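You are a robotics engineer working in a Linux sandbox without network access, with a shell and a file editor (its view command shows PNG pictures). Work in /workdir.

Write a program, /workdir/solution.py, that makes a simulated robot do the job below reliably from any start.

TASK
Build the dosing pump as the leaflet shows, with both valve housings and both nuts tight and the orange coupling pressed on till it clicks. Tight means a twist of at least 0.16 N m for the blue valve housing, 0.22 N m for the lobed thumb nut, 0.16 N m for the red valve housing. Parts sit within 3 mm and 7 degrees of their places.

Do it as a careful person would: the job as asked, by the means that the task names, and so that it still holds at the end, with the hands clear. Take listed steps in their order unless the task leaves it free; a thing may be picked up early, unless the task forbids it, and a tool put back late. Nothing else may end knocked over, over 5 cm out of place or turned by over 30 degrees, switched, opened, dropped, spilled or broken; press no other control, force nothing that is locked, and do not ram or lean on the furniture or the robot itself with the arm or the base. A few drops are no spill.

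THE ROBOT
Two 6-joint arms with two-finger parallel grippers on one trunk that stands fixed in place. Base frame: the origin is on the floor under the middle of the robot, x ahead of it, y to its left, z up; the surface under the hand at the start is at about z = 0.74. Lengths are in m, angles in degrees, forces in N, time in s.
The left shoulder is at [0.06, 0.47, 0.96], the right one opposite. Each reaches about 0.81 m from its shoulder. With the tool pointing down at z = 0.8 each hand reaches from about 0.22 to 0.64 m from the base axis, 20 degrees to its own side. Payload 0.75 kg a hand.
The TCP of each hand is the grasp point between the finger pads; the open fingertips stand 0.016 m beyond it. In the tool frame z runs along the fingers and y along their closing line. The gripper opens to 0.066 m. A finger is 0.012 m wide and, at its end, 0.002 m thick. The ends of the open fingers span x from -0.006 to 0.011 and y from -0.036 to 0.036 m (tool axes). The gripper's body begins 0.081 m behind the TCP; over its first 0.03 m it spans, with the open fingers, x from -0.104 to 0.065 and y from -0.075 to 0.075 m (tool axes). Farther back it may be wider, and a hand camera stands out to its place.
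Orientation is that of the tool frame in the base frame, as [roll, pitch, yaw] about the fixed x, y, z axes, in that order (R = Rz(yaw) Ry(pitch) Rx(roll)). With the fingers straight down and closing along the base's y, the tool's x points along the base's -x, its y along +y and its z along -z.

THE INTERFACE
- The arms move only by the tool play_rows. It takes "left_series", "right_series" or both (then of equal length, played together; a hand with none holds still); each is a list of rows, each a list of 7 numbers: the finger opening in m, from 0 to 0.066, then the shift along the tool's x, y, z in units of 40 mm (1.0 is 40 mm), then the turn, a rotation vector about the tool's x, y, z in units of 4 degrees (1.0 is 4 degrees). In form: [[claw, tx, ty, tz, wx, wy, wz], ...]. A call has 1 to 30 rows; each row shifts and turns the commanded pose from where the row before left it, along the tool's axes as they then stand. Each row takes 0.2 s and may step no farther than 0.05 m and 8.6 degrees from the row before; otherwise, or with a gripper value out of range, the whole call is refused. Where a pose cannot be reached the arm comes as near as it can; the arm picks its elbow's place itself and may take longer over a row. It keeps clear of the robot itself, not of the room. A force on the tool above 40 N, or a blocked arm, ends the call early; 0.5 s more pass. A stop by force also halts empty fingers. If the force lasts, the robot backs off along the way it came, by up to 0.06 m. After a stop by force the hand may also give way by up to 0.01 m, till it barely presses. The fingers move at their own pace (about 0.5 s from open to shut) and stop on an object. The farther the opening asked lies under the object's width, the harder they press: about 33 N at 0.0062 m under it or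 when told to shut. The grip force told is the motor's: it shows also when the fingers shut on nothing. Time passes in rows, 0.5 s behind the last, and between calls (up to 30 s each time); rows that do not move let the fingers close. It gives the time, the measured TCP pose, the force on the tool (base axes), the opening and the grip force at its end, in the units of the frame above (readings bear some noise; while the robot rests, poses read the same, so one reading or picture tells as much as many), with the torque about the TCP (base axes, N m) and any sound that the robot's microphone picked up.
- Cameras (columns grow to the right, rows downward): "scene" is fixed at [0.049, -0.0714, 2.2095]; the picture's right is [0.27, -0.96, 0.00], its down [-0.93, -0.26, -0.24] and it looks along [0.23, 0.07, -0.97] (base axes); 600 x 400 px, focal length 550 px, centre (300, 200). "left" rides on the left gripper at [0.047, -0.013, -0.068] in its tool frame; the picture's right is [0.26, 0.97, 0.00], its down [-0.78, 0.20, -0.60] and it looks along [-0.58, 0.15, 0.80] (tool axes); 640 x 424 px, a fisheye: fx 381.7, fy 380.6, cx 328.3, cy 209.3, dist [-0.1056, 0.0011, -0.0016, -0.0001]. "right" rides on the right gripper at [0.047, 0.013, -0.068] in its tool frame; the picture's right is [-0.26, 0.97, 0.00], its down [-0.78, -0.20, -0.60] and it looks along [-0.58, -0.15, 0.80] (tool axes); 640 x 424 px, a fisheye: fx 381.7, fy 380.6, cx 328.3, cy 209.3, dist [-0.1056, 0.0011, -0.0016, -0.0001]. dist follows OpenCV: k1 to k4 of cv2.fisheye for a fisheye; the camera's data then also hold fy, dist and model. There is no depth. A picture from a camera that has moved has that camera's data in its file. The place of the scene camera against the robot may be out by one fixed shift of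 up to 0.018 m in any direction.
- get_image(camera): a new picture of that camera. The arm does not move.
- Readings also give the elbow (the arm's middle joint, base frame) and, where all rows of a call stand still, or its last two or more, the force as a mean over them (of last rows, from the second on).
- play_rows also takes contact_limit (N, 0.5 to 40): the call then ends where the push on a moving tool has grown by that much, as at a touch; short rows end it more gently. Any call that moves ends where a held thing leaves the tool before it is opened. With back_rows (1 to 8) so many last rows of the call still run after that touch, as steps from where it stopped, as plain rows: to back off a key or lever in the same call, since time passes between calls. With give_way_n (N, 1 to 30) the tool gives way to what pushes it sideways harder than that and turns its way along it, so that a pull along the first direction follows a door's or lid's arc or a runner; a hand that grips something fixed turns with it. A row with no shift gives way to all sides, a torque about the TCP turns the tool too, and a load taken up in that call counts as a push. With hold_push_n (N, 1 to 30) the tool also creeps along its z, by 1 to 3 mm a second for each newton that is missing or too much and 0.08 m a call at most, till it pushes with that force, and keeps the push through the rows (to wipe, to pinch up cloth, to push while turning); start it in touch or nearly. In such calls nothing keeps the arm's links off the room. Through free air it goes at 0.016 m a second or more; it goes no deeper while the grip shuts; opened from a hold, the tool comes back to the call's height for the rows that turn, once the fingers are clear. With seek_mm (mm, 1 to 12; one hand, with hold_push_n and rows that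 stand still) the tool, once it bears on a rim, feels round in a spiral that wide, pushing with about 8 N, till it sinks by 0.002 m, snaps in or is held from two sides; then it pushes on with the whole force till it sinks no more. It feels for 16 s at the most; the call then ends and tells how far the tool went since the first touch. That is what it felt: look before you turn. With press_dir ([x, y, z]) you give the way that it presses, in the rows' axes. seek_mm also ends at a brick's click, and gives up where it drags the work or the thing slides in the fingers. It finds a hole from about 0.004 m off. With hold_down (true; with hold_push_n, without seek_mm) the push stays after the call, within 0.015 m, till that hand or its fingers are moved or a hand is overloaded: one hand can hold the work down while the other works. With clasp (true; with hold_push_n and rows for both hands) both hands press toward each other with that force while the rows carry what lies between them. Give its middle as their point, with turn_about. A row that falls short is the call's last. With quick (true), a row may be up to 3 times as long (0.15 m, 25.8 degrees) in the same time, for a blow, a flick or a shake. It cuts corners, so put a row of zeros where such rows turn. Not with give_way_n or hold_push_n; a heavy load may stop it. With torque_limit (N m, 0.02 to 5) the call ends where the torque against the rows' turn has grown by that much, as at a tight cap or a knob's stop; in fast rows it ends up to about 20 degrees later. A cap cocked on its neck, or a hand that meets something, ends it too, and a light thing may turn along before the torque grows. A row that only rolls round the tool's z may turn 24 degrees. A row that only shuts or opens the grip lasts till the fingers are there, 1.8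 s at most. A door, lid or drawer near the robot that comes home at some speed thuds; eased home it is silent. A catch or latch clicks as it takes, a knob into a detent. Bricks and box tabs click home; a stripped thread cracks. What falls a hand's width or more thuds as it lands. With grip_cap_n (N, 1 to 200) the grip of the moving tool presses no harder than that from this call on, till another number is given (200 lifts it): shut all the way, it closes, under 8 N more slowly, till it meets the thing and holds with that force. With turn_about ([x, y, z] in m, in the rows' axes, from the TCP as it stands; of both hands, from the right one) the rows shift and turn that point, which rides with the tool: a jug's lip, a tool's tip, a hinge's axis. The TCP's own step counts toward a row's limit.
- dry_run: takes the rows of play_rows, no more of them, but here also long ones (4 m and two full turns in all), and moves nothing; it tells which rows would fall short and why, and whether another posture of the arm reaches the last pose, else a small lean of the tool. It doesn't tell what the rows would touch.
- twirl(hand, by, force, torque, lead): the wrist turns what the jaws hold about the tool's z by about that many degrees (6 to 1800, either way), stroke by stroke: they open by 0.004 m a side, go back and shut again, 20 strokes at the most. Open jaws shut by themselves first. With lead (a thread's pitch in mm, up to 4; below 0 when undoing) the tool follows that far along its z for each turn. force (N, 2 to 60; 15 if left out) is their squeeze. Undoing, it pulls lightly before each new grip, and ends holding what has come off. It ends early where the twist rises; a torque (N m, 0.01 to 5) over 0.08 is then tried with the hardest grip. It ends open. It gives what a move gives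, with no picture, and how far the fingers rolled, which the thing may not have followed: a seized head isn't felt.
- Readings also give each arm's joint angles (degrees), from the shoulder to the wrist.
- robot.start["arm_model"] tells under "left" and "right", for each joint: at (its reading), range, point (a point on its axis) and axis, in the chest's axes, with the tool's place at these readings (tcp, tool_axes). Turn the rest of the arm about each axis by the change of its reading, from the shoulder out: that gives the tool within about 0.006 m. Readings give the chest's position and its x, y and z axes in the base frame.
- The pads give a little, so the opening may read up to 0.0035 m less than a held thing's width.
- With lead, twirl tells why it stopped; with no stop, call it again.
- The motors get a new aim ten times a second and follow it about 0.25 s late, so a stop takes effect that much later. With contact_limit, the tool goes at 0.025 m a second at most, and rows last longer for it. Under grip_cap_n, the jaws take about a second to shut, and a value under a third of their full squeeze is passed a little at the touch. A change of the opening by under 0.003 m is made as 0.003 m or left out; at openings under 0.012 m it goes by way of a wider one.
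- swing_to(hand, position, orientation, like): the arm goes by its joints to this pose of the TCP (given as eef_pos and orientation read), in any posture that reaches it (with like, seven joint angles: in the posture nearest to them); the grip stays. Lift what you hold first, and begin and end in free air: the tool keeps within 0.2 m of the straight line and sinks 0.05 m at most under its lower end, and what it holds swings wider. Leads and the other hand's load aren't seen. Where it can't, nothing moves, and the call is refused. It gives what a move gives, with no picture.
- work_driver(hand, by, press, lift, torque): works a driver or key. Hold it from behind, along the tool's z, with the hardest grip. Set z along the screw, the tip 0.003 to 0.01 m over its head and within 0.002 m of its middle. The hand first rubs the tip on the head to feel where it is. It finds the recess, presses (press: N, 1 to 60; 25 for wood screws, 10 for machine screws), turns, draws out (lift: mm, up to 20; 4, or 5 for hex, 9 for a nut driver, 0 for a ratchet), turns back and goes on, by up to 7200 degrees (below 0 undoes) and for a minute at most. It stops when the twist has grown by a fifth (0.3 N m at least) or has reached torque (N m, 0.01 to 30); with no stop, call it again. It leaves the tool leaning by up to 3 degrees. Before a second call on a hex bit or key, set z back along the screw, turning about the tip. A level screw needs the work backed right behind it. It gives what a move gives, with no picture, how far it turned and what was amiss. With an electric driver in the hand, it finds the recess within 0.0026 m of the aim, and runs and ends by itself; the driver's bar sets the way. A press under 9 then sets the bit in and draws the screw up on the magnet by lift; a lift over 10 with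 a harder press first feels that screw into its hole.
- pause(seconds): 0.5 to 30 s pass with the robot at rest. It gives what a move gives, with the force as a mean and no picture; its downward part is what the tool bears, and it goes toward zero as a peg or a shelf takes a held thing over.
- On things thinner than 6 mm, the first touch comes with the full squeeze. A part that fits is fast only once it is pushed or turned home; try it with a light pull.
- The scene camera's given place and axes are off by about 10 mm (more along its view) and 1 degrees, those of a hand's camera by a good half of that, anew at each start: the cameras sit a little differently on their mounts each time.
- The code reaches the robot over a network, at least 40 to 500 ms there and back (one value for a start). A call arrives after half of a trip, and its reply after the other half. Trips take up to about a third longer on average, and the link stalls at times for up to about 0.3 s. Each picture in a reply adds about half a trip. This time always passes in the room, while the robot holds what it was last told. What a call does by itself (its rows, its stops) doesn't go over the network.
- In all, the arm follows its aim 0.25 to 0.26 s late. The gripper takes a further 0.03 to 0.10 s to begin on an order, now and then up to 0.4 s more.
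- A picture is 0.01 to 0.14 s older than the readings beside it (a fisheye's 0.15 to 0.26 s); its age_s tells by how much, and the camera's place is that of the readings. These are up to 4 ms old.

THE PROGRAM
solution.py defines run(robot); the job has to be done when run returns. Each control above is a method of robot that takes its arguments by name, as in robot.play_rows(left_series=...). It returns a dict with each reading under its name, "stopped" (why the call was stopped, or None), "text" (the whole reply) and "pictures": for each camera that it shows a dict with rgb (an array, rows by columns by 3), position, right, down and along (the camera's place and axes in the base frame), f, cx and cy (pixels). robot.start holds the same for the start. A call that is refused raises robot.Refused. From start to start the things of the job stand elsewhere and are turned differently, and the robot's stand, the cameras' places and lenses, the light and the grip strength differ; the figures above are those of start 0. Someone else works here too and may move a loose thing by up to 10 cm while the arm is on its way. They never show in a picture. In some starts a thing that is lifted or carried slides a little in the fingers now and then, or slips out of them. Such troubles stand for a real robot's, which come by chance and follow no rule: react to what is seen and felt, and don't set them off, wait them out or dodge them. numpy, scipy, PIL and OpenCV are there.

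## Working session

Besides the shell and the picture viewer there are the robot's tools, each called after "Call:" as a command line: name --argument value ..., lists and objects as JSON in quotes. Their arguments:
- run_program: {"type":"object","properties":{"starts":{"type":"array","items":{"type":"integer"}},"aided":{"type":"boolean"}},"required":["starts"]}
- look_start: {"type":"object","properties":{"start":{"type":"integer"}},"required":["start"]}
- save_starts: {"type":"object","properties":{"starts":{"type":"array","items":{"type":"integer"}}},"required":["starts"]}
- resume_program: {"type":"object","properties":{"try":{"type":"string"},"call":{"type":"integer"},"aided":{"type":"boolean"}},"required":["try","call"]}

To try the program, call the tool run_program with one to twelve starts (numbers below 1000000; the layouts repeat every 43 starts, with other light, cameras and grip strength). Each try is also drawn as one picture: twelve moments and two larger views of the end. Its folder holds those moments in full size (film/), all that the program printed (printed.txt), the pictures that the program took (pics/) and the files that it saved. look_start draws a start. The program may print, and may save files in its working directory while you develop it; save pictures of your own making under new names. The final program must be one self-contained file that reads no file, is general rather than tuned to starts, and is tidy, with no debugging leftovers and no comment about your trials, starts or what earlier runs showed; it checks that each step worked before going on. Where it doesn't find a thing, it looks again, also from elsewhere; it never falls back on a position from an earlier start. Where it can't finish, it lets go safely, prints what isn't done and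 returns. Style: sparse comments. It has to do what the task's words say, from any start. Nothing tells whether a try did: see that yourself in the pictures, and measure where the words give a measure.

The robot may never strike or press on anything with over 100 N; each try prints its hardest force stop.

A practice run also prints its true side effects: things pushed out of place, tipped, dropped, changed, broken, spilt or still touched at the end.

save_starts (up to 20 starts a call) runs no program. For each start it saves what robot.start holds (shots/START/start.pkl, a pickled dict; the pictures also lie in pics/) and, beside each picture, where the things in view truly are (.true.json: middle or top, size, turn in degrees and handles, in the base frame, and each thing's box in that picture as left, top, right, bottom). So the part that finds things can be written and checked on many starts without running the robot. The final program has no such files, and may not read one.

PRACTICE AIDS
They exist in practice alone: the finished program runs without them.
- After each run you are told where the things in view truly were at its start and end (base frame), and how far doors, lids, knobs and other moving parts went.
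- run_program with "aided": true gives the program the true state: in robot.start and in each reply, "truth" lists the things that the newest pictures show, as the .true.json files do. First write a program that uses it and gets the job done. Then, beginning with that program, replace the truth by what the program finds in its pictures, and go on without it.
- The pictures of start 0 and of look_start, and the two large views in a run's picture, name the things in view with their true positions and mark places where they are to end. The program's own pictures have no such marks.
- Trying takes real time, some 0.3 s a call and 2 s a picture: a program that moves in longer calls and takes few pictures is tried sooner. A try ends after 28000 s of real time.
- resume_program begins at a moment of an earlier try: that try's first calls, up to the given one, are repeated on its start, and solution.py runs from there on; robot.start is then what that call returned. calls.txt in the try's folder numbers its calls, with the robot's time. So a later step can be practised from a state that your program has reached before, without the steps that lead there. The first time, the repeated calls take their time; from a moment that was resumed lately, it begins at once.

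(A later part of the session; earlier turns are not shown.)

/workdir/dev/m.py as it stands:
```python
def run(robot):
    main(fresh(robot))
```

View /tmp/a.png

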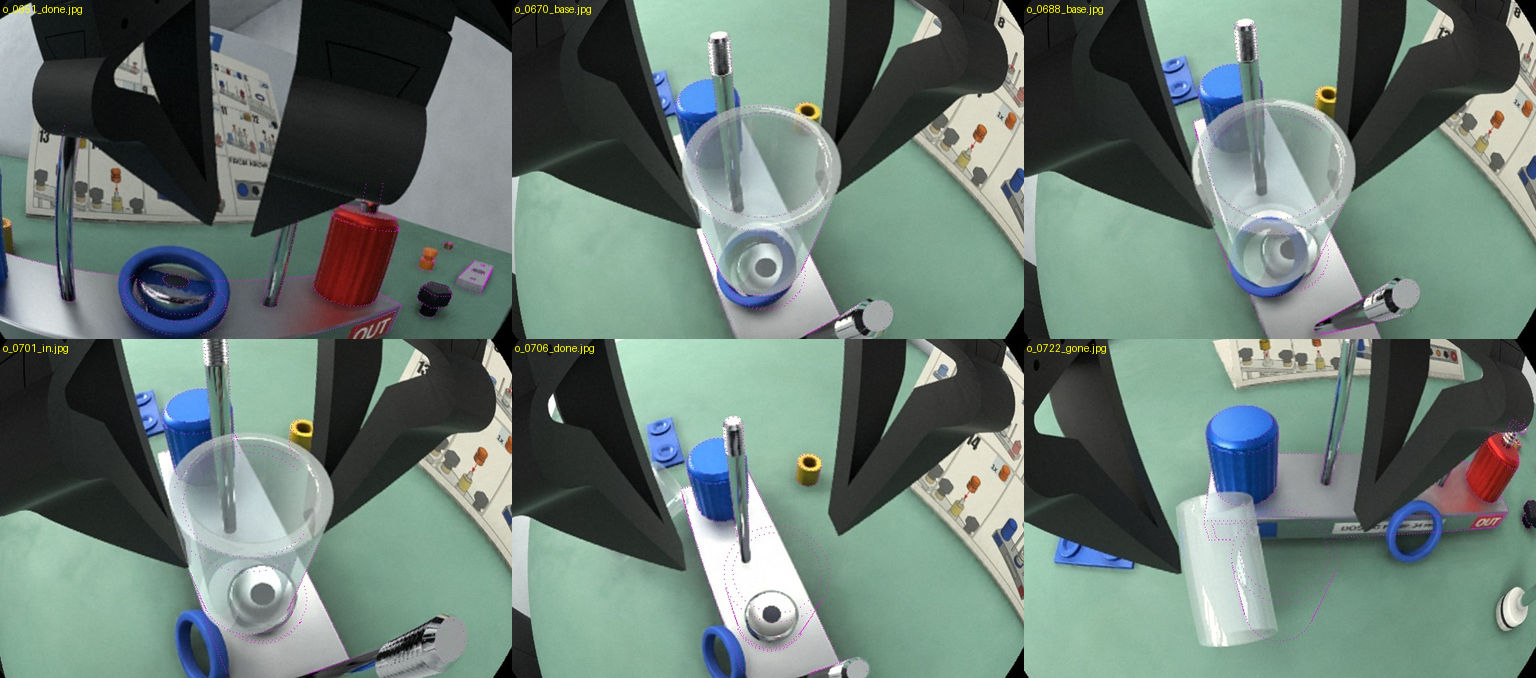

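```bash
cd /workdir; wc -l src/*.py dev/wrap.py dev/m.py; cat src/h_job.py
```

```text
   112 src/a_geometry.py
   149 src/b_shapes.py
   301 src/c_vision.py
   312 src/d_arm.py
   231 src/e_find.py
   140 src/f_room.py
   207 src/g_plan.py
   749 src/h_job.py
    64 dev/wrap.py
     2 dev/m.py
  2267 total
# ---------------------------------------------------------------- the job

def note(*a):
    pass


def snap(*a):
    pass


# In the leaflet's order. kind: its places along the base, and the height of its foot where it is let go,
# where the close fit begins, and where it clears all that is below.
PORTS, RODS = (PORT_Y, -PORT_Y), (ROD_Y, -ROD_Y)
STEPS = {'seat': (PORTS, 33, PORT_TOP, PORT_TOP), 'ball': (PORTS, 51, 49.5, 54), 'cage': (PORTS, 49.3, 53.5, 65),
         'blue': ((PORT_Y,), 35, PORT_TOP, 73), 'red': ((-PORT_Y,), 35, PORT_TOP, 73),
         'seal': ((0,), 41.5, 37.5, BOSS_TOP), 'barrel': ((0,), 36, BOSS_TOP, BOSS_TOP),
         'piston': ((0,), BOSS_TOP, 110, 110), 'gland': ((0,), 102.5, 173, 173), 'yoke': ((0,), 118, ROD_TOP, 173),
         'spacer': (RODS, 128, ROD_TOP, ROD_TOP), 'nut': (RODS, 146.3, ROD_TOP, ROD_TOP),
         'sleeve': ((0,), 136.5, 173, 173), 'coupling': ((0,), 166, 173, 173)}
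# Where the things end that fall, are screwed or are pressed into place from there.
RESTS = {'ball': 48.1, 'seal': 28, 'blue': 29, 'red': 29, 'nut': 139.3, 'coupling': 161}
# How far above its place a thing may be let go, where that is more than the errors of measuring.
SLACK = {'piston': 10, 'yoke': 6, 'spacer': 6, 'sleeve': 6, 'nut': 2.4}
KINDS, FASTENED = list(STEPS), SCREWED + ('coupling',)
PITCH = {'blue': 2.0, 'red': 2.0, 'nut': 1.25}
# Twists as the motors read them, with room for their friction.
NEAR_TIGHT, TIGHT = 0.22, {'blue': 0.44, 'red': 0.44, 'nut': 0.5}
# The first nut stops this short of its spacer, or it would tip the yoke.
FIRST_NUT = 1750 * DEG


def grips(arm, body):
    width = GRIPS[body.kind][0]
    return arm.opening > max(width - 8, 0.4 * width)


def laden(arm, opening):
    """Points on the hand and on what it holds."""
    return np.vstack([hand_points(opening)] + ([apply(arm.grasp, arm.held.shape.corners)] if arm.held else []))


def turn_since(arm, azimuth):
    return (azimuth - arm.azimuth + 0.5) % (2 * np.pi) - 0.5


class Bench:
    """What stands where, and the looking that keeps this up to date."""

    def __init__(self, robot):
        self.arms = [Arm(robot, name) for name in ('left', 'right')]
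        self.loose, self.fitted, self.base = [], [], None
        self.ground = np.full(CELLS, TABLE, np.float32)
        self.origin, self.missed, self.strays, self.taken = None, [], [], []

    @property
    def bodies(self):
        return self.loose + self.fitted + [self.base] * (self.base is not None)

    def around(self, *without):
        return [b for b in self.bodies if b not in without]

    def room(self, *without):
        return Room(self.ground, self.around(*without))

    def spot(self, y, z):
        return self.base.pose @ frame((0, y, z))

    def look(self, arm):
        """A picture; things whose places show bare in it are noted as strays."""
        view = arm.look()
        for body in self.loose:
            if body is not arm.held and body not in self.strays and Patch(view, body).gone:
                note('  STRAY', body.kind, body.middle.round()); snap('stray', view, self.bodies)
                self.strays.append(body)
        return view

    def go(self, arm, T, opening=0):
        """Travels to the tool pose T through free air, with the other arm out of the way, and opens the fingers there."""
        for other in self.arms:
            if other is not arm and abs(other.joints - other.home()).max() > 5 * DEG:
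                self.travel(other, other.true_at(other.home()))
        arm.asked = min(arm.asked, opening or OPEN)
        self.travel(arm, T)
        if opening > arm.asked:
            arm.grip(opening)

    def travel(self, arm, T):
        if not arm.drive(self.room(arm.held).route(arm, T, laden(arm, arm.opening)), rest=1):
            raise Trouble('the arm was stopped on its way')

    def survey(self):
        """Calibrates both arms and finds the parts, looking again from elsewhere while some are missing."""
        views = []
        for arm in self.arms:
            arm.drive([arm.home()])
        for variant in range(3):
            for arm in self.arms:
                for T in arm.survey_poses(variant):
                    arm.drive([arm.solve(T)], rest=3)
                    views.append(arm.look())
                arm.drive([arm.home()])
            found = calibrate(self.arms, views)
            note('survey', len(found), [(b.kind, round(b.score, 2)) for b in found if b.score < 0.5])
            if len(found) == sum(count for count, _ in STOCK.values()):
                break
        self.ground = clutter(bare_mat(views), found)
        self.loose = [b for b in found if b.kind != 'base']
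        self.base = next((b for b in found if b.kind == 'base'), None)
        if self.base is None:
            raise Trouble('the base is not to be seen')
        self.origin = self.base.pose
        for body in self.loose:
            self.refine(views, body)

    def refine(self, views, body):
        """Fits a thing on the bench to its edges; tells how well they agree."""
        views = sorted(views, key=lambda view: -Patch(view, body).weight)[:4]

        def support(pose):
            return np.mean([Sight.of(v, Body(body.kind, pose), 2.5, self.around(body)).support(pose) for v in views])

        def barb(pose):
            p = apply(pose, np.linspace(54, 66, 7)[:, None] * UP)
            return np.mean([1 - v.pick(v.colour['mat'], v.project(p)).mean() for v in views])

        if is_lying(body.pose):
            other = lying(body.kind, apply(body.pose, 25 * UP), heading(-body.pose[:, 2]))
            body.pose = max((body.pose, other), key=barb)
        doubt = FLAT * [0.4, 0.4, 1, 1, 1, 1 if body.kind in ('nut', 'yoke', 'red') else 1e-3]
        spins = np.arange(0, 72, 12) * DEG if body.kind == 'nut' else [0]
        probes = [Body(body.kind, body.pose @ frame(R=rot_z(spin))) for spin in spins]
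        for probe in probes:
            fit(views, probe, doubt, self.around(body), (8, 4, 2.5))
        body.pose = max((probe.pose for probe in probes), key=support)
        return support(body.pose)

    def confirm(self, view, body, span):
        """Fits a thing on the bench to one close picture; tells how well they agree."""
        turns = {'nut': np.arange(-36, 36, 9), 'yoke': np.arange(-6, 7, 2)}.get(body.kind, [0])
        turns = np.arange(-12, 13, 4) if is_lying(body.pose) else np.array(turns)
        doubt = np.array([4, 4, 0.01, 1e-4, 1e-4, 0.2 if len(turns) > 1 else 1e-4])
        support, _, body.pose = match(view, body, self.bodies, doubt, span, turns * DEG)
        return support

    def lose(self, body):
        self.missed.append(body)
        self.loose = [b for b in self.loose if b is not body]
        self.strays += [body] * (body not in self.strays)

    def lookouts(self, near):
        """Arms and poses to search from: first about a point, then all over the bench."""
        arms = sorted(self.arms, key=lambda arm: length(near - arm.shoulder))
        for turn in (0, 60, -60):
            for arm, tilt in product(arms, (0, 15, 30)):
                axes = pointing(heading(near - arm.shoulder) + turn * DEG, tilt * DEG)
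                T = frame(np.r_[near[:2], 955] + (70 + 3 * tilt) * unit(axes[:, 0] * [1, 1, 0]), axes)
                if arm.solve(T) is not None:
                    yield arm, T
                    break
        for variant, arm in product(range(2), arms):
            for T in arm.survey_poses(variant):
                yield arm, T

    def look_for(self, kind, near, known):
        """Searches for a thing that is not where it was thought to be."""
        views = []
        for arm, T in self.lookouts(near):
            try:
                self.go(arm, T, 0 if arm.held else OPEN)
            except Trouble:
                continue
            views.append(arm.look())
            views[-1].cover(known)
            snap('for', views[-1], known)
            for body in search(views, [kind], known):
                fooled = sum(b.kind == kind and not apart(b, body) for b in self.missed) > 1
                note('  found', kind, len(views), body.middle.round(), 'score %.2f' % body.score, fooled)
                if not fooled and (len(views) > 1 or body.score > 0.6):
                    self.refine(views, body)
                    return body
        raise Trouble(f'no {NAMES[kind]} is to be seen')

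    def move_base(self, pose):
        for body in self.fitted:
            body.pose = pose @ inv(self.base.pose) @ body.pose
        self.base.pose = pose

    def pump(self):
        """The base and the parts that stand firmly on it as one thing, and all the other things."""
        firm = [b for b in self.fitted if b.kind not in ('ball', 'seal', 'nut', 'coupling')]
        level = standing(self.base.pose[:3, 3], heading(self.base.pose[:, 0]))
        return Body('base', level, joined(self.base, firm)), self.around(self.base, *firm)

    def locate(self, view):
        """Follows the base, which may slide; tells by how many edge points it shows, or 0 if that is in doubt."""
        support, count, pose = match(view, *self.pump(), np.array([3, 3, 0.8, 0.002, 0.002, 0.02]), 11, np.arange(-3, 4) * 1.3 * DEG)
        note('  base support %.2f n %d' % (support, count), gap(self.base.pose, pose)[:3].round(1), 'z %.1f yaw %.1f' % (pose[2, 3] - TABLE, heading(pose[:, 0]) / DEG))
        if support < 0.42 + 12 / (count + 1):
            return 0
        self.move_base(pose)
        return count

    def glances(self, arm, view, body, others):
        """This picture, then two from poses near by at which the most of the thing should show."""
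        yield view
        opening, options, used = 0 if arm.held else OPEN, [], [view.tool]
        room, points = self.room(arm.held), laden(arm, opening or arm.opening)
        P = apply(body.pose, body.shape.outline(apply(inv(body.pose), view.eye), 3)[0])
        for x, y, z, turn in product((-45, 0, 45), (-90, -45, 0, 45, 90), (15, 60), (-30, 0, 30)):
            T = shifted(swung(view.tool, view.tool[:3, 3], turn * DEG), rot_z(arm.azimuth) @ [x, y, z])
            if arm.solve(T) is not None and room.clearance(T, points) >= 12:
                screens = [Body(b.kind, T @ arm.grasp) if b is arm.held else b for b in others]
                options.append((view.moved(T).shows(P, screens).sum() / (150 + length(np.array([x, y, z, turn]))), T))
        for _, T in sorted(options, key=front, reverse=True)[:20]:
            if len(used) < 3 and all(length(gap(T, other)[:3]) > 40 for other in used):
                with suppress(Trouble):
                    self.go(arm, T, opening)
                    used.append(T)
                    yield self.look(arm)

    def find_base(self, arm, view):
        """Makes sure of the base, from aside where it is hidden; tells whether this view was enough."""
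        counts = []
        for seen in self.glances(arm, view, *self.pump()):
            counts.append(self.locate(seen))
            snap('base', seen, self.bodies)
            if counts[-1] > 110:
                break
        if not any(counts):
            self.strays.append(self.base)
            raise Trouble('the base is not where it was')
        return len(counts) == 1

    def find_strays(self):
        self.taken, self.strays = [], [b for b in self.strays if b not in self.fitted]
        self.loose = [b for b in self.loose if b not in self.strays]
        while self.strays:
            stray = self.strays.pop()
            if stray is self.base:
                pose = self.look_for('base', stray.middle, self.loose).pose
                self.origin = pose @ frame(R=rot_z(np.pi * (pose[:2, 0] @ stray.pose[:2, 0] < 0)))
                self.move_base(self.origin)
            else:
                with suppress(Trouble):
                    self.loose.append(self.look_for(stray.kind, stray.middle, self.bodies))

    def gauge(self, view, body):
        """How far above its place a fitted thing shows, and how well its edges agree there."""
        found = []
        for rise in (0, 2, -2, 4, 6, 8, 11, 14, 17, 20):
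            probe = Body(body.kind, shifted(body.pose, rise * UP))
            doubt = np.array([0.5, 0.5, 1.5, 0.002, 0.002, 0.1])
            sight = fit([view], probe, doubt, self.around(body), (6, 4, 2.5))[0]
            found.append((sight.support(probe.pose) - 0.004 * rise, probe.pose))
        support, pose = max(found, key=lambda f: f[0])
        note('  gauge', body.kind, 'support %.2f' % support, gap(body.pose, pose)[:3].round(1), 'z %.1f' % (pose[2, 3] - self.base.pose[2, 3]), 'own %.2f' % Patch(view, body).own)
        return pose[2, 3] - body.pose[2, 3], support


class Job(Bench):
    def __init__(self, robot):
        super().__init__(robot)
        self.todo = {kind: list(step[0]) for kind, step in STEPS.items()}

    # Taking and carrying

    def pick(self, body, move):
        arm, (width, _, squeeze) = move.arm, GRIPS[body.kind]
        for _ in range(3):
            self.go(arm, shifted(plain(body) @ move.grip, hover(body.kind, body.pose) * UP), min(width + 20, OPEN))
            view, was = self.look(arm), body.pose
            support, score = self.confirm(view, body, 7 if body.kind == 'piston' else 12), Patch(view, body).score
            note('  look', body.kind, 'support %.2f' % support, 'patch %.2f' % score, gap(was, body.pose)[:2].round(1), 'tilt %.0f' % (arm.tilt / DEG), (arm.joints / DEG).round())
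            if support < (0.25 if score > 0.6 else 0.36):
                snap('gone', view, self.bodies)
                self.lose(body)
                raise Trouble(f'the {NAMES[body.kind]} is no longer there')
            if length(gap(was, body.pose)[:2]) < 6:
                break
        goal = plain(body) @ move.grip
        body.tried.append((arm, goal[:3, :3]))
        arm.approach(goal, move.pad)
        note('  approach', len(arm.trace), arm.trace[-1]); arm.trace = []
        if length(gap(arm.pose, goal)[:3]) > 5:
            raise Trouble(f'the fingers did not get round the {NAMES[body.kind]}')
        arm.grip(0, grip_cap_n=squeeze)
        view, was = self.look(arm), body.pose
        support = self.confirm(view, body, 3)
        arm.traced = Traced(view, body, self.around(body))
        arm.hold(body, view.tool)
        arm.first_grasp = arm.grasp
        note('  shut %.1f' % arm.opening, arm.reply[arm.name + '_gripper_force'], 'support %.2f' % support, gap(was, body.pose)[:2].round(1), apply(arm.grasp, [0, 0, GRIPS[body.kind][1]]).round(1))
        snap('shut', view, self.bodies)
        arm.rise(25)
        self.check_hold(arm)

    def check_hold(self, arm):
        """Finds how the held thing sits in the fingers now."""
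        view, body = self.look(arm), arm.held
        if not grips(arm, body):
< truncated lines 313-452 >
...)
                blockers = [b for b in self.loose if b is not body and swept.meets([b])]
                cost = self.ease(body, way[1:] + self.fitted) + size / 20 + 3 * len(blockers)
                options.append((cost, shift, way, blockers))
        cost, shift, way, blockers = min(options, key=front, default=(np.inf, None, None, None))
        if cost == np.inf or not all(self.stow(b, *way) for b in blockers):
            return False
        self.drag_base(shift)
        self.stow(body)
        return True

    def clear_ahead(self, kind):
        """Moves the parts to open places that would be hard to get at once the pump has grown by this step."""
        for body in list(self.loose):
            for _ in range(3):
                if self.ease_at(body, body.kind) < 13:
                    break
                now = self.ease(body, self.around(body))
                if any(self.ease_at(body, k) < now - 1 for k in KINDS[KINDS.index(kind):KINDS.index(body.kind) + 1]):
                    break
                if self.stow(body) or now < np.inf or not self.make_way(body):
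                    break
        back = gap(self.base.pose, self.origin)[:3] * [1, 1, 0]
        if length(back) > 36 and self.todo['seal']:
            self.drag_base(back - 25 * unit(back))

    def fetch(self, kind):
        """Picks up a thing of this kind, handing it across the bench if need be; tells the move and its place."""
        places = self.todo[kind]
        for _ in range(8):
            if not any(b.kind == kind for b in self.loose):
                self.loose.append(self.look_for(kind, self.base.middle, self.bodies))
            stock = [b for b in self.loose if b.kind == kind]
            starts, sites = [self.start(b, self.room(b)) for b in stock], [self.site(kind, y, self.room(*stock)) for y in places]
            cost = np.array([[min(Move(self.arms, start, site).cost, 25) for site in sites] for start in starts])
            i, j = min(zip(*linear_sum_assignment(cost)), key=lambda pair: cost[pair])
            body = stock[i]
            if cost[i, j] > 14 and self.unblock(sites[j], body):
                continue
            move = first_move(self.arms, body, starts[i], sites[j], self.room(body))
            if move is None:
                if not self.make_way(body):
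                    break
            elif move.site is sites[j]:
                note('MOVE', kind, move.arm.name, 'cost %.1f' % move.cost, 'at', body.middle.round(), 'to', move.site.pose[:3, 3].round())
                self.pick(body, move)
                return move, places[j]
            else:
                self.relay(body, move)
        raise Trouble(f'no way to bring the {NAMES[kind]} to its place')

    # Fitting

    def insert(self, arm, place, short):
        """Lowers the held thing into its place on the base."""
        kind = arm.held.kind
        _, home, entry, clear = STEPS[kind]

        def tool_at(z, aside=(0, 0)):
            return shifted(self.base.pose @ place, np.r_[aside, z - home]) @ inv(arm.grasp)

        top = clear + 16
        self.go(arm, tool_at(top))
        for aside in ((0, 0), (0, 0), (1.3, 0), (0, 1.3), (-1.3, 0), (0, -1.3))[:6 if kind in SCREWED else 4]:
            view, before = self.check_hold(arm), self.base.pose
            if not self.find_base(arm, view) or length(gap(before, self.base.pose)[:2]) > 8:
                self.go(arm, tool_at(top))
                self.check_hold(arm)
            slid = gap(*(T @ frame(GRIPS[kind][1] * UP) for T in (arm.first_grasp, arm.grasp)))
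            if length(slid[:3]) > 7 or length(slid[3:]) > 9 * DEG:
                raise Trouble(f'the {NAMES[kind]} has slid in the fingers')
            for z in sorted({clear, entry}, reverse=True):
                if z < top:
                    ok = arm.approach(tool_at(z + 2, aside), arm.grasp[:3, 3], 0.8)
                    note('  approach', ok, len(arm.trace), where(self, arm, self.base.pose @ place)); arm.trace = []
            if not grips(arm, arm.held):
                raise Trouble(f'the {NAMES[kind]} is not in the fingers')
            if entry < home or self.lower(arm, shifted(self.base.pose @ place, short * UP), entry - home - short):
                return
            arm.rise(max(entry + 12 - self.level(arm), 12))
            top = self.level(arm) + 4
        raise Trouble(f'the {NAMES[kind]} does not go in')

    def level(self, arm):
        return (arm.pose @ arm.grasp)[2, 3] - self.base.pose[2, 3]

    def lower(self, arm, goal, depth):
        """Pushes lightly down and feels for the way in at a rim; tells whether the thing is in far enough to be let go."""
        def off():
            return gap(goal, arm.pose @ arm.grasp)

        kind = arm.held.kind
        seeks, slack = 0 if kind == 'nut' else 2, SLACK.get(kind, np.clip(depth / 3, 1.6, 2.5))
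        while off()[2] > slack:
            before = off()[2]
            arm.press(3, rows=int(np.clip(before / 3 + 4, 4, 16)))
            note('  press', where(self, arm, goal))
            if off()[2] > max(slack, before - 3):
                if not seeks:
                    return off()[2] < depth - 10
                arm.press(4, seek_mm=3)
                note('  seek', where(self, arm, goal))
                seeks, slack = seeks - 1, max(slack, min(0.75 * depth, 2.8))
            if length(off()[:2]) > (4.5 if off()[2] > depth - 4 else 8):
                return off()[2] < depth - 10
            if off()[2] <= slack:
                view = self.check_hold(arm)
                snap('in', view, self.bodies)
        return True

    def stroke(self, arm, body, angle, near):
        """Turns the gripped thing on, in small steps once it is near tight, and lets go; tells the greatest twist."""
        start, twist, tight = arm.azimuth, 0.0, TIGHT[body.kind]
        if not near:
            options = dict(hold_push_n=3, press_dir=arm.down()) if body.turned < 400 * DEG else {}
            done = arm.swing(body.middle, -angle, rest=2, torque_limit=0.25, **options)
            twist = arm.moment[2] if done else max(arm.moment[2], 0.25)
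            note('  stroke %.0f' % (turn_since(arm, start) / DEG), arm.force, arm.moment, '%.1f' % arm.opening)
        if near or twist > NEAR_TIGHT:
            arm.grip(0, grip_cap_n=200)
            twist, slack = 0.0, 0
            while twist < tight and turn_since(arm, start) < angle - 3 * DEG and slack < 8:
                arm.swing(body.middle, -5 * DEG, rest=2)
                twist, slack = max(twist, arm.moment[2]), (slack + 1) * (arm.moment[2] < 0.15)
                note('  tighten %.1f' % (turn_since(arm, start) / DEG), arm.force, arm.moment, '%.1f' % arm.opening)
            twist *= slack < 8
        body.turned += turn_since(arm, start)
        height = max(STEPS[body.kind][1] - PITCH[body.kind] * body.turned / (2 * np.pi), RESTS[body.kind])
        body.pose = frame(np.r_[body.pose[:2, 3], self.base.pose[2, 3] + height], body.pose[:3, :3])
        self.let_go(arm, body)
        return twist

    def get_over(self, body):
        """Brings a hand over a thing that is to be turned; tells the stroke and the azimuth at which the hand is."""
        for arm, tilt, start, angle in strokes(self.arms, body, self.room(body))[:5]:
            for azimuth in start - np.arange(0, angle - 10 * DEG, 10 * DEG):
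                with suppress(Trouble):
                    self.go(arm, shifted(grasp_pose(body, azimuth, tilt), hover(body.kind, body.pose) * UP), GRIPS[body.kind][0] + 9)
                    return arm, tilt, start, angle, azimuth
        raise Trouble(f'no way to get at the {NAMES[body.kind]}')

    def screw(self, body, most=np.inf, near=False):
        """Turns a thing that sits on its thread until it is tight, or has had the most turn that it is to get."""
        squeeze, rise = GRIPS[body.kind][2], hover(body.kind, body.pose)
        arm, tilt, start, angle, azimuth = self.get_over(body)
        note('  strokes', arm.name, tilt / DEG, start / DEG, angle / DEG)
        body.tight, limit = False, min(most, body.turned + 3200 * DEG)
        for _ in range(150):
            if body.turned > limit - 20 * DEG:
                break
            view = self.look(arm)
            self.locate(view)
            snap('tw', view, self.bodies)
            goal = grasp_pose(body, azimuth, tilt)
            arm.approach(goal, pad(body.kind), 1.4); note('  approach', len(arm.trace), arm.trace[-1]); arm.trace = []
            if length(gap(arm.pose, goal)[:3]) < 5:
                arm.grip(0, grip_cap_n=squeeze)
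            if arm.asked > 0 or not grips(arm, body):
                self.let_go(arm, body)
                arm.rise(rise)
                self.inspect(arm, body)
                raise Trouble(f'the fingers did not get round the {NAMES[body.kind]}')
            twist = self.stroke(arm, body, min(angle + azimuth - start, limit - body.turned), near)
            near, body.tight, azimuth = twist > NEAR_TIGHT, twist >= TIGHT[body.kind], start
            if body.tight:
                break
            arm.swing(body.middle, turn_since(arm, start))
        note('  tight', body.tight, 'after %.0f' % (body.turned / DEG))
        arm.rise(rise)
        self.inspect(arm, body)
        if not body.tight and limit < most:
            raise Trouble(f'the {NAMES[body.kind]} does not get tight')

    def fasten(self, kind):
        """Clicks the coupling on, or tightens; the nuts in turn, until neither gives any more."""
        bodies = [b for b in self.fitted if b.kind == kind]
        if kind == 'coupling':
            return self.click(bodies[0])
        if kind == 'nut' and bodies[0].turned < FIRST_NUT - 30 * DEG and not bodies[0].tight:
            self.screw(bodies[0], FIRST_NUT)
        for k in range(6 * (not self.todo[kind])):
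            body = bodies[-1 - k % len(bodies)]
            before = body.turned
            self.screw(body, near=body.tight)
            if len(bodies) == 1 or (k > 0 and body.turned - before < 90 * DEG):
                return

    def click(self, body):
        arm, way = best_press(self.arms, body, self.room(body))
        note('  click', arm.name, np.array(way) / DEG)
        self.go(arm, shifted(press_pose(body, *way), 18 * UP))
        view = self.look(arm)
        self.locate(view)
        arm.grip(0, grip_cap_n=200)
        arm.approach(shifted(press_pose(body, *way), 1.5 * UP), TIP, 0.8); arm.trace = []
        start = apply(arm.pose, TIP)
        for force in (5, 8, 12, 16, 20, 24, 28, 31, 34, 37, 37, 48, 60):
            done = arm.bear(force, TIP)
            note('  click', force, (apply(arm.pose, TIP) - start).round(1), arm.force, (arm.lag / DEG))
            body.tight = any(sound in arm.reply['text'] for sound in ('snap', 'click'))
            if body.tight or not done or length(apply(arm.pose, TIP) - start) > 11:
                break
        arm.command([arm.joints])
        arm.rise(20)
        arm.grip(OPEN)
        if not body.tight:
            raise Trouble('the coupling does not click')
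        body.pose = self.spot(0, RESTS['coupling'])
        self.inspect(arm, body)

    def inspect(self, arm, body):
        """Makes sure that a thing is in its place, from aside too if the first look leaves doubt."""
        high = []
        for view in self.glances(arm, self.look(arm), body, self.around(body)):
            self.locate(view)
            (rise, support), own = self.gauge(view, body), Patch(view, body).own
            snap('done', view, self.bodies)
            if support > 0.45 and own > 0.2 and rise > 3.5 and body.kind not in SCREWED + ('seal',):
                high.append(rise)
            elif own > (0.15 if body.kind == 'seal' or support > 0.4 else 1 if STOCK[body.kind][1] == 'pale' else 0.5):
                return
        self.fitted.remove(body)
        self.todo[body.kind].append(min(STEPS[body.kind][0], key=lambda y: length(self.spot(y, 0)[:3, 3] - body.middle)))
        if high:
            self.loose.append(Body(body.kind, shifted(body.pose, np.median(high) * UP)))
        else:
            self.lose(body)
        raise Trouble(f'the {NAMES[body.kind]} is not in its place')

    def install(self, kind):
        move, y = self.fetch(kind)
        arm, body = move.arm, move.arm.held
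        goal, short = self.goal(arm, move.site)
        place = inv(self.base.pose) @ goal; note('  short', short)
        self.insert(arm, place, short)
        self.loose.remove(body)
        self.fitted.append(body)
        self.todo[kind].remove(y)
        body.pose, arm.held = self.base.pose @ place, None
        if kind in SCREWED:
            self.stroke(arm, body, first_stroke(arm, body, self.room(body)), False)
        else:
            self.let_go(arm, body)
        if kind in ('ball', 'seal'):
            body.pose = self.spot(y, RESTS[kind])
        arm.rise(hover(kind, body.pose))
        self.inspect(arm, body)

    def recover(self):
        """Frees the hands after a step has failed; what they still hold goes back on the bench."""
        for arm in self.arms:
            body = arm.held
            if body:
                arm.grip(0, rows=4)
                body.pose = arm.pose @ arm.grasp
                if grips(arm, body):
                    self.put_back(arm)
                else:
                    arm.held = None
                    self.lose(body)
            if arm.asked == 0:
                arm.relax()
                arm.grip(arm.opening + 9)
                arm.rise(30)

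    def unfinished(self, kind):
        return bool(self.todo[kind]) or (kind in FASTENED and not all(b.tight for b in self.fitted if b.kind == kind))

    def build(self):
        for kind in STEPS:
            failures = 0
            while self.unfinished(kind):
                try:
                    self.recover()
                    self.find_strays()
                    if self.todo[kind]:
                        self.clear_ahead(kind)
                        self.install(kind)
                    if kind in FASTENED:
                        self.fasten(kind)
                except Trouble as trouble:
                    note('TROUBLE', trouble)
                    failures += 1
                    if failures > 4 or 'to be seen' in str(trouble):
                        raise
            stage(self, kind)

    def withdraw(self):
        try:
            self.recover()
        except Trouble as trouble:
            print(f'While clearing up: {trouble}.')
        for arm in self.arms:
            try:
                self.travel(arm, arm.true_at(arm.home()))
            except Trouble:
                arm.rise(80)


def main(job):
    try:
        if job.base is None:
            job.survey()
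            stage(job, 'survey')
        job.build()
        print('The pump is built.')
    except Trouble as trouble:
        print(f'Stopped: {trouble}. Not done:', ', '.join(NAMES[kind] for kind in STEPS if job.unfinished(kind)))
    finally:
        job.withdraw()
```

```bash
cd /workdir; cat src/g_plan.py; cat dev/wrap.py dev/m.py dev/build.sh
```

```text
# ---------------------------------------------------------------- planning

SCREWED = ('blue', 'red', 'nut')
TILTS = np.arange(7) * 7.2 * DEG
AZIMUTHS = np.arange(-180, 180, 12) * DEG
SEAL_WALL, TIP = 19.9, np.array([4.5, 0, 16])
# kind: width where it is gripped, height of the pads above its foot, squeeze in N
GRIPS = {'seat': (24.4, 13.5, 25), 'ball': (16, 9, 12), 'cage': (24.2, 15, 16), 'blue': (41.5, 33, 25),
         'red': (41.5, 33, 25), 'seal': (5.3, 4, 15), 'barrel': (43, 58, 18), 'piston': (11.7, 102, 30),
         'gland': (23.6, 25, 25), 'yoke': (42.4, 5, 30), 'spacer': (20.2, 5.5, 22), 'nut': (33.6, 18, 40),
         'sleeve': (22, 12, 20), 'coupling': (22, 11, 33), 'boss': (33.4, 8.5, 33)}


def is_lying(pose):
    return abs(pose[2, 2]) < 0.5


def plain(body):
    """The thing's pose, less the turn of a nut's lobes."""
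    return frame(body.pose[:3, 3]) if body.kind == 'nut' and lean(body.pose) < 0.5 else body.pose


def pad(kind, pitch=0.0):
    """The middle of the grip in the tool's axes; for what is screwed it lies on the wrist's axis."""
    if kind == 'seal':
        return np.array([7.0 * (pitch >= 0), 0, 14])
    if abs(pitch) > 45 * DEG and kind in SCREWED:
        return np.array([4.0, 0, 10])
    return np.array([0.5 if kind in SCREWED else 4.0 if pitch >= 0 else 1.5, 0, 12])


def gripping(kind, pitch, aside=0.0):
    """The tool's pose in a thing's own axes, with the fingers pitched against its axis."""
    axes, middle = pointing(np.pi / 2 * (kind == 'yoke'), pitch), pad(kind, pitch)
    lowest = (9.5 if kind == 'seat' else 2) + ((middle - PAD_CORNERS) @ axes[2]).max()
    return frame(np.array([0, aside, max(GRIPS[kind][1], lowest)]) - axes @ middle, axes)


def grasp_pose(body, azimuth, tilt):
    return frame(body.pose[:3, 3], rot_z(azimuth)) @ gripping(body.kind, tilt)


def grips_of(kind):
    """The pitches and offsets with which a thing may be gripped."""
    pitches = np.r_[np.arange(-25, 25) * 7.2, 46.8, 54] * DEG
    return list(product(pitches, (SEAL_WALL, -SEAL_WALL) if kind == 'seal' else (0,)))


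def hover(kind, pose):
    """How far above the grasp the fingertips are well clear of the thing."""
    shape, height = SHAPES[kind], max(GRIPS[kind][1], 6)
    return 26 + (shape.radius if is_lying(pose) else shape.height - height if pose[2, 2] > 0 else height)


def pose_cost(arm, T, room, points, rise):
    """How awkward it is to come down onto T from so far above."""
    if T[2, 2] > -0.35 or abs(T[2, 1]) > 0.45:
        return np.inf
    low = arm.solve(T)
    high = None if low is None else arm.solve(shifted(T, rise * UP))
    if high is None or apply(T, points)[:, 2].min() < TABLE + 1.5:
        return np.inf
    kept = room.clearance(T, points)
    if kept < 3:
        return np.inf
    both = np.array([low, high]) / DEG
    tight = (np.maximum(45 - both[:, 2].min(), 0) / 12) ** 2 + (np.maximum(28 - both[:, 4].min(), 0) / 9) ** 2
    tight += (np.maximum(both[:, 4].max() - 108, 0) / 9) ** 2 + (np.maximum(abs(both[0, 5]) - 130, 0) / 25) ** 2
    return 22 / kept + tight + (abs(both[:, 3]).max() / 55) ** 2 + abs(both[0, 5]) / 250


class Site:
    """A pose in which a thing is taken or set down; lift is how far above it the way is clear of all."""

    def __init__(self, kind, pose, room, lift=None, shunned=()):
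        self.kind, self.pose, self.room, self.shunned, self.on_base = kind, pose, room, shunned, lift is not None
        self.rise = lift + 22 if self.on_base else hover(kind, pose)
        self.points = hand_points(min(GRIPS[kind][0] + (8 if self.on_base else 20), OPEN))
        self.tables = {}

    def among(self, room):
        site = copy(self)
        site.room, site.tables = room, {}
        return site

    def best(self, arm, grip):
        """The cost and the best way round, for a tool that lies at grip in the thing's axes."""
        spins = (0, np.pi) if self.kind == 'yoke' else AZIMUTHS
        tools = [self.pose @ frame(R=rot_z(spin)) @ grip for spin in spins]
        costs = np.array([pose_cost(arm, T, self.room, self.points, self.rise) for T in tools])
        for other, axes in self.shunned:
            costs += [3 * (other is arm and length(rotvec(T[:3, :3] @ axes.T)) < 0.6) for T in tools]
        if self.on_base and self.kind in SCREWED:
            ahead = np.array([np.roll(costs, k) for k in range(12)])
            costs = ahead[:5].max(0) + 0.25 * (np.maximum.accumulate(ahead) > 12).sum(0)
        T = tools[costs.argmin()]
        slant = ((np.pi - lean(T)) / (40 * DEG)) ** 2 + (T[2, 1] / 0.3) ** 2 + (max(T[2, 0], 0) / 0.4) ** 2
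        return costs.min() + slant, spins[costs.argmin()]

    def table(self, arm):
        """The cost and the best way round for each grip."""
        if arm not in self.tables:
            self.tables[arm] = np.array([self.best(arm, gripping(self.kind, *grip)) for grip in grips_of(self.kind)])
        return self.tables[arm]

    def ease(self, arms):
        """The cost of the best grip, or of the first that is good enough."""
        least = np.inf
        for grip, arm in product(sorted(grips_of(self.kind), key=lambda grip: abs(grip[0] - 0.2)), arms):
            least = min(least, self.best(arm, gripping(self.kind, *grip))[0])
            if least < 9:
                break
        return least


class Move:
    """The best arm and grip to bring a thing from one site to another."""

    def __init__(self, arms, start, site):
        costs = np.array([start.table(arm)[:, 0] + (1.5 if site.on_base else 1) * site.table(arm)[:, 0] for arm in arms])
        a, k = np.unravel_index(costs.argmin(), costs.shape)
        self.cost, self.arm, self.site = costs[a, k], arms[a], site
        pitch, aside = grips_of(site.kind)[k]
        self.grip = frame(R=rot_z(start.table(self.arm)[k, 1])) @ gripping(site.kind, pitch, aside)
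        self.pad = pad(site.kind, pitch)


def free_spots(room, body, toward, sides):
    """Open places on the bench that suit the arms on these sides and the way on toward a point."""
    space = cv2.distanceTransform(np.uint8(room.maps[0] == TABLE), cv2.DIST_L2, 5) * CELL - body.shape.radius
    P = np.mgrid[230:640:8, -420:421:8].reshape(2, -1).T.astype(float)
    P = P[space[cell(P)] > 16]
    cost = 60 / np.minimum(space[cell(P)], 60) + length(P - toward[:2]) / 400
    for side in sides:
        cost += (np.maximum(length(P - [60, np.copysign(470, side)]) - 470, 0) / 70) ** 2
    spots = []
    for p in P[np.argsort(cost)]:
        if all(length(p - other) > 60 for other in spots):
            spots.append(p)
            yield p


def open_sites(room, body, toward, sides):
    """Sites on the bench at which the thing could stand, and those at which it could lie."""
    spots = list(islice(free_spots(room, body, toward, sides), 5))
    yaws = np.arange(0, 180, 45 if body.kind == 'yoke' else 180) * DEG
    return ([Site(body.kind, standing(p, yaw), room) for p in spots for yaw in yaws],
            [Site(body.kind, lying(body.kind, p, yaw * DEG), room) for p in spots[:3] for yaw in range(0, 360, 45)])


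def first_move(arms, body, start, goal, room, direct=True):
    """The first of the moves that bring a thing to the goal, by way of open places in the room if need be."""
    best = Move(arms, start, goal)
    if direct and best.cost < 14:
        return best
    options, onward = [best] * direct, {goal: 0}
    for sites in open_sites(room, body, goal.pose[:3, 3], (body.middle[1], goal.pose[1, 3])):
        for site in sites + sites:
            onward[site] = min(Move(arms, site, to).cost * (1 if to is goal else 0.5) + cost + 5
                               for to, cost in onward.items() if to is not site)
        for site in sites:
            options.append(Move(arms, start, site))
            options[-1].cost = options[-1].cost / 2 + min(onward[site], np.inf if direct else 60)
        if min((move.cost for move in options), default=np.inf) < 27 or lean(body.pose) < 0.5:
            break
    return min((move for move in options if move.cost < np.inf), key=lambda move: move.cost, default=None)


def turnable(arm, body, tilt, room, azimuths):
    points = hand_points(GRIPS[body.kind][0] + 9)
    return np.array([pose_cost(arm, grasp_pose(body, a, tilt), room, points, 20) < 12 for a in azimuths])


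def first_stroke(arm, body, room):
    """How far the hand can turn the thing on from the grip it has."""
    free = turnable(arm, body, arm.tilt, room, arm.azimuth - np.arange(5, 200, 5) * DEG)
    return max(np.cumprod(free).sum(), 6) * 5 * DEG


def strokes(arms, body, room):
    """The arms, tilts, first azimuths and angles with which the thing can be turned in one grip, best first."""
    found = []
    for arm in arms:
        around = heading(body.middle - arm.shoulder) + np.arange(120, -121, -5) * DEG
        for tilt in TILTS:
            runs, count = ndimage.label(turnable(arm, body, tilt, room, around))
            for run in (around[runs == k + 1] for k in range(count)):
                worth = min(len(run), 30 + len(run) / 4) / (1 + (tilt / (22 * DEG)) ** 2)
                found.append((worth, arm, tilt, run[0], run[0] - run[-1]))
    return [f[1:] for f in sorted(found, key=front, reverse=True) if f[4] > 15 * DEG]


def press_pose(body, azimuth, tilt):
    """The shut fingertips on the thing's top."""
    axes = pointing(azimuth, tilt)
    return frame(apply(body.pose, body.shape.height * UP) - axes @ TIP, axes)


def best_press(arms, body, room):
    points = hand_points(0)
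    cost, arm, way = min(((pose_cost(arm, press_pose(body, *way), room, points, 20) + (way[1] / (8 * DEG)) ** 2, arm, way)
                          for arm in arms for way in product(AZIMUTHS, TILTS[:5])), key=lambda c: c[0])
    if cost == np.inf:
        raise Trouble(f'no way to press on the {NAMES[body.kind]}')
    return arm, way


import pickle,os,json,time
np.set_printoptions(precision=2,suppress=True,linewidth=200)
LOG=open('log.txt','w')
class Proxy:
    def __init__(s,r,n=0): s.r=r; s.n=n; s.start=r.start; s.Refused=r.Refused; s.t=0; s.truth=None
    def __getattr__(s,k):
        f=getattr(s.r,k)
        def g(**kw):
            if time.time()>DEADLINE: raise SystemExit('out of time')
            s.n+=1; out=f(**kw); s.t=out.get('t',s.t); s.truth=out.get('truth',s.truth)
            if k=='get_image' and s.truth: TR.write(json.dumps([s.n,s.t,s.truth])+'\n'); TR.flush()
            if k!='dry_run':
                odd=[l[:230] for l in out['text'].split('\n') if l and not l.startswith(('left_','right_','t:','chest','truth','left joints','right joints','stops so far')) and k!='get_image']
                if odd: note('    >>',k,{a:b for a,b in kw.items() if 'series' not in a},' | '.join(odd))
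            return out
        return g
PX=None
DEADLINE=float(open('/workdir/dev/deadline').read())
TR=open('truth.jsonl','w')
def note(*a): print(f'{PX.n:4d}',*a,file=LOG,flush=True)
def checkpoint(job,name):
    for a in job.arms: a.robot=None; a.reply={k:v for k,v in a.reply.items() if k!='pictures'}
    st=lambda b:(b.kind,b.pose,b.turned,b.tight)
    pickle.dump(dict(n=PX.n,job={k:v for k,v in job.__dict__.items() if k not in('arms','loose','fitted','base','missed','strays','taken')},loose=[st(b) for b in job.loose],fitted=[st(b) for b in job.fitted],base=st(job.base),
        arms=[{**a.__dict__,'traced':None,'held':job.loose.index(a.held) if a.held else None} for a in job.arms]),open(f'ck_{name}.pkl','wb'))
    for a in job.arms: a.robot=PX
    note('CHECKPOINT',name,'t',PX.t,'clock',time.strftime('%H:%M:%S'),'cpu %.0f'%time.process_time())
def mkbody(s):
    b=Body(*s[:2])
    if len(s)>2: b.turned,b.tight=s[2:]
    return b
def restore(robot,path,n=None):
    global PX
    d=pickle.load(open(path,'rb')); PX=Proxy(robot,n or d['n']); job=Job.__new__(Job); job.__dict__.update(d['job']); job.missed=[]; job.strays=[]; job.taken=[]
    job.loose=[mkbody(b) for b in d['loose']]; job.fitted=[mkbody(b) for b in d['fitted']]; job.base=mkbody(d['base']); job.arms=[]
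    for s in d['arms']:
        a=Arm.__new__(Arm); a.__dict__.update(s); a.robot=PX; a.held=None if s['held'] is None else job.loose[s['held']]; job.arms.append(a)
    if 'todo' not in d['job']:
        job.todo={k:[y for y in s[0] if not any(b.kind==k and abs((inv(job.base.pose)@b.pose)[1,3]-y)<10 for b in job.fitted)] for k,s in STEPS.items()}
        for b in job.fitted:
            z=RESTS.get(b.kind,STEPS[b.kind][1]); b.pose=shifted(b.pose,(job.base.pose[2,3]+z-b.pose[2,3])*UP)
    return job
def fresh(robot):
    global PX
    PX=Proxy(robot); note('START clock',time.strftime('%H:%M:%S')); return Job(PX)
def where(job,arm,goal):
    g=gap(goal,arm.pose@arm.grasp); return f'off {g[:3].round(1)} tilt {(g[3:]/DEG).round(1)} F {arm.force} t {PX.t}'
def draw(view,bodies):
    im=view.rgb.copy()
    for b in bodies:
        if not view.within(view.project(b.middle),-200): continue
        P,_=b.shape.outline(apply(inv(b.pose),view.eye),5*view.scale(b.middle)); P=apply(b.pose,P); P=P[view.shows(P,[x for x in bodies if x is not b])]
        for u in view.project(P): cv2.circle(im,tuple(np.int32(np.round(u))),0,(255,0,255),-1)
    return im
def snap(name,view,bodies): cv2.imwrite(f'o_{PX.n:04d}_{name}.jpg',draw(view,bodies)[::-1,::-1,::-1],[cv2.IMWRITE_JPEG_QUALITY,92])
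LONG={'valve seat':'seat','valve ball':'ball','ball cage':'cage','brass spacer':'spacer','barrel seal':'seal','pump barrel':'barrel','pump piston':'piston','rod gland':'gland','pump yoke':'yoke','stroke sleeve':'sleeve','blue valve housing':'blue','red valve housing':'red','lobed thumb nut':'nut','rod coupling':'coupling','pump block':'base'}
def truth(job):
    if PX.truth:
        b=job.base.pose[:3,3]
        note('  TRUTH',*[f"{LONG.get(t['name'],t['name'])} {(np.array(t['centre'][:2])*1000-b[:2]).round()} z{t['foot_top_z'][0]*1000-740:.0f} t{t['tilt']};" for t in PX.truth if abs(t['centre'][0]*1000-b[0])<35 and abs(t['centre'][1]*1000-b[1])<135])
SEEN=[0]
def stage(job,name):
    if PX.n>SEEN[0] and PX.t: truth(job); checkpoint(job,name)
    SEEN[0]=PX.n
def run(robot):
    main(fresh(robot))
#!/bin/bash
# usage: build.sh [extra files...]
cd /workdir; cat src/*.py "$@" > /tmp/built.py && python3 -m py_compile /tmp/built.py && cp /tmp/built.py solution.py && cat src/*.py > dev/sol.py
```

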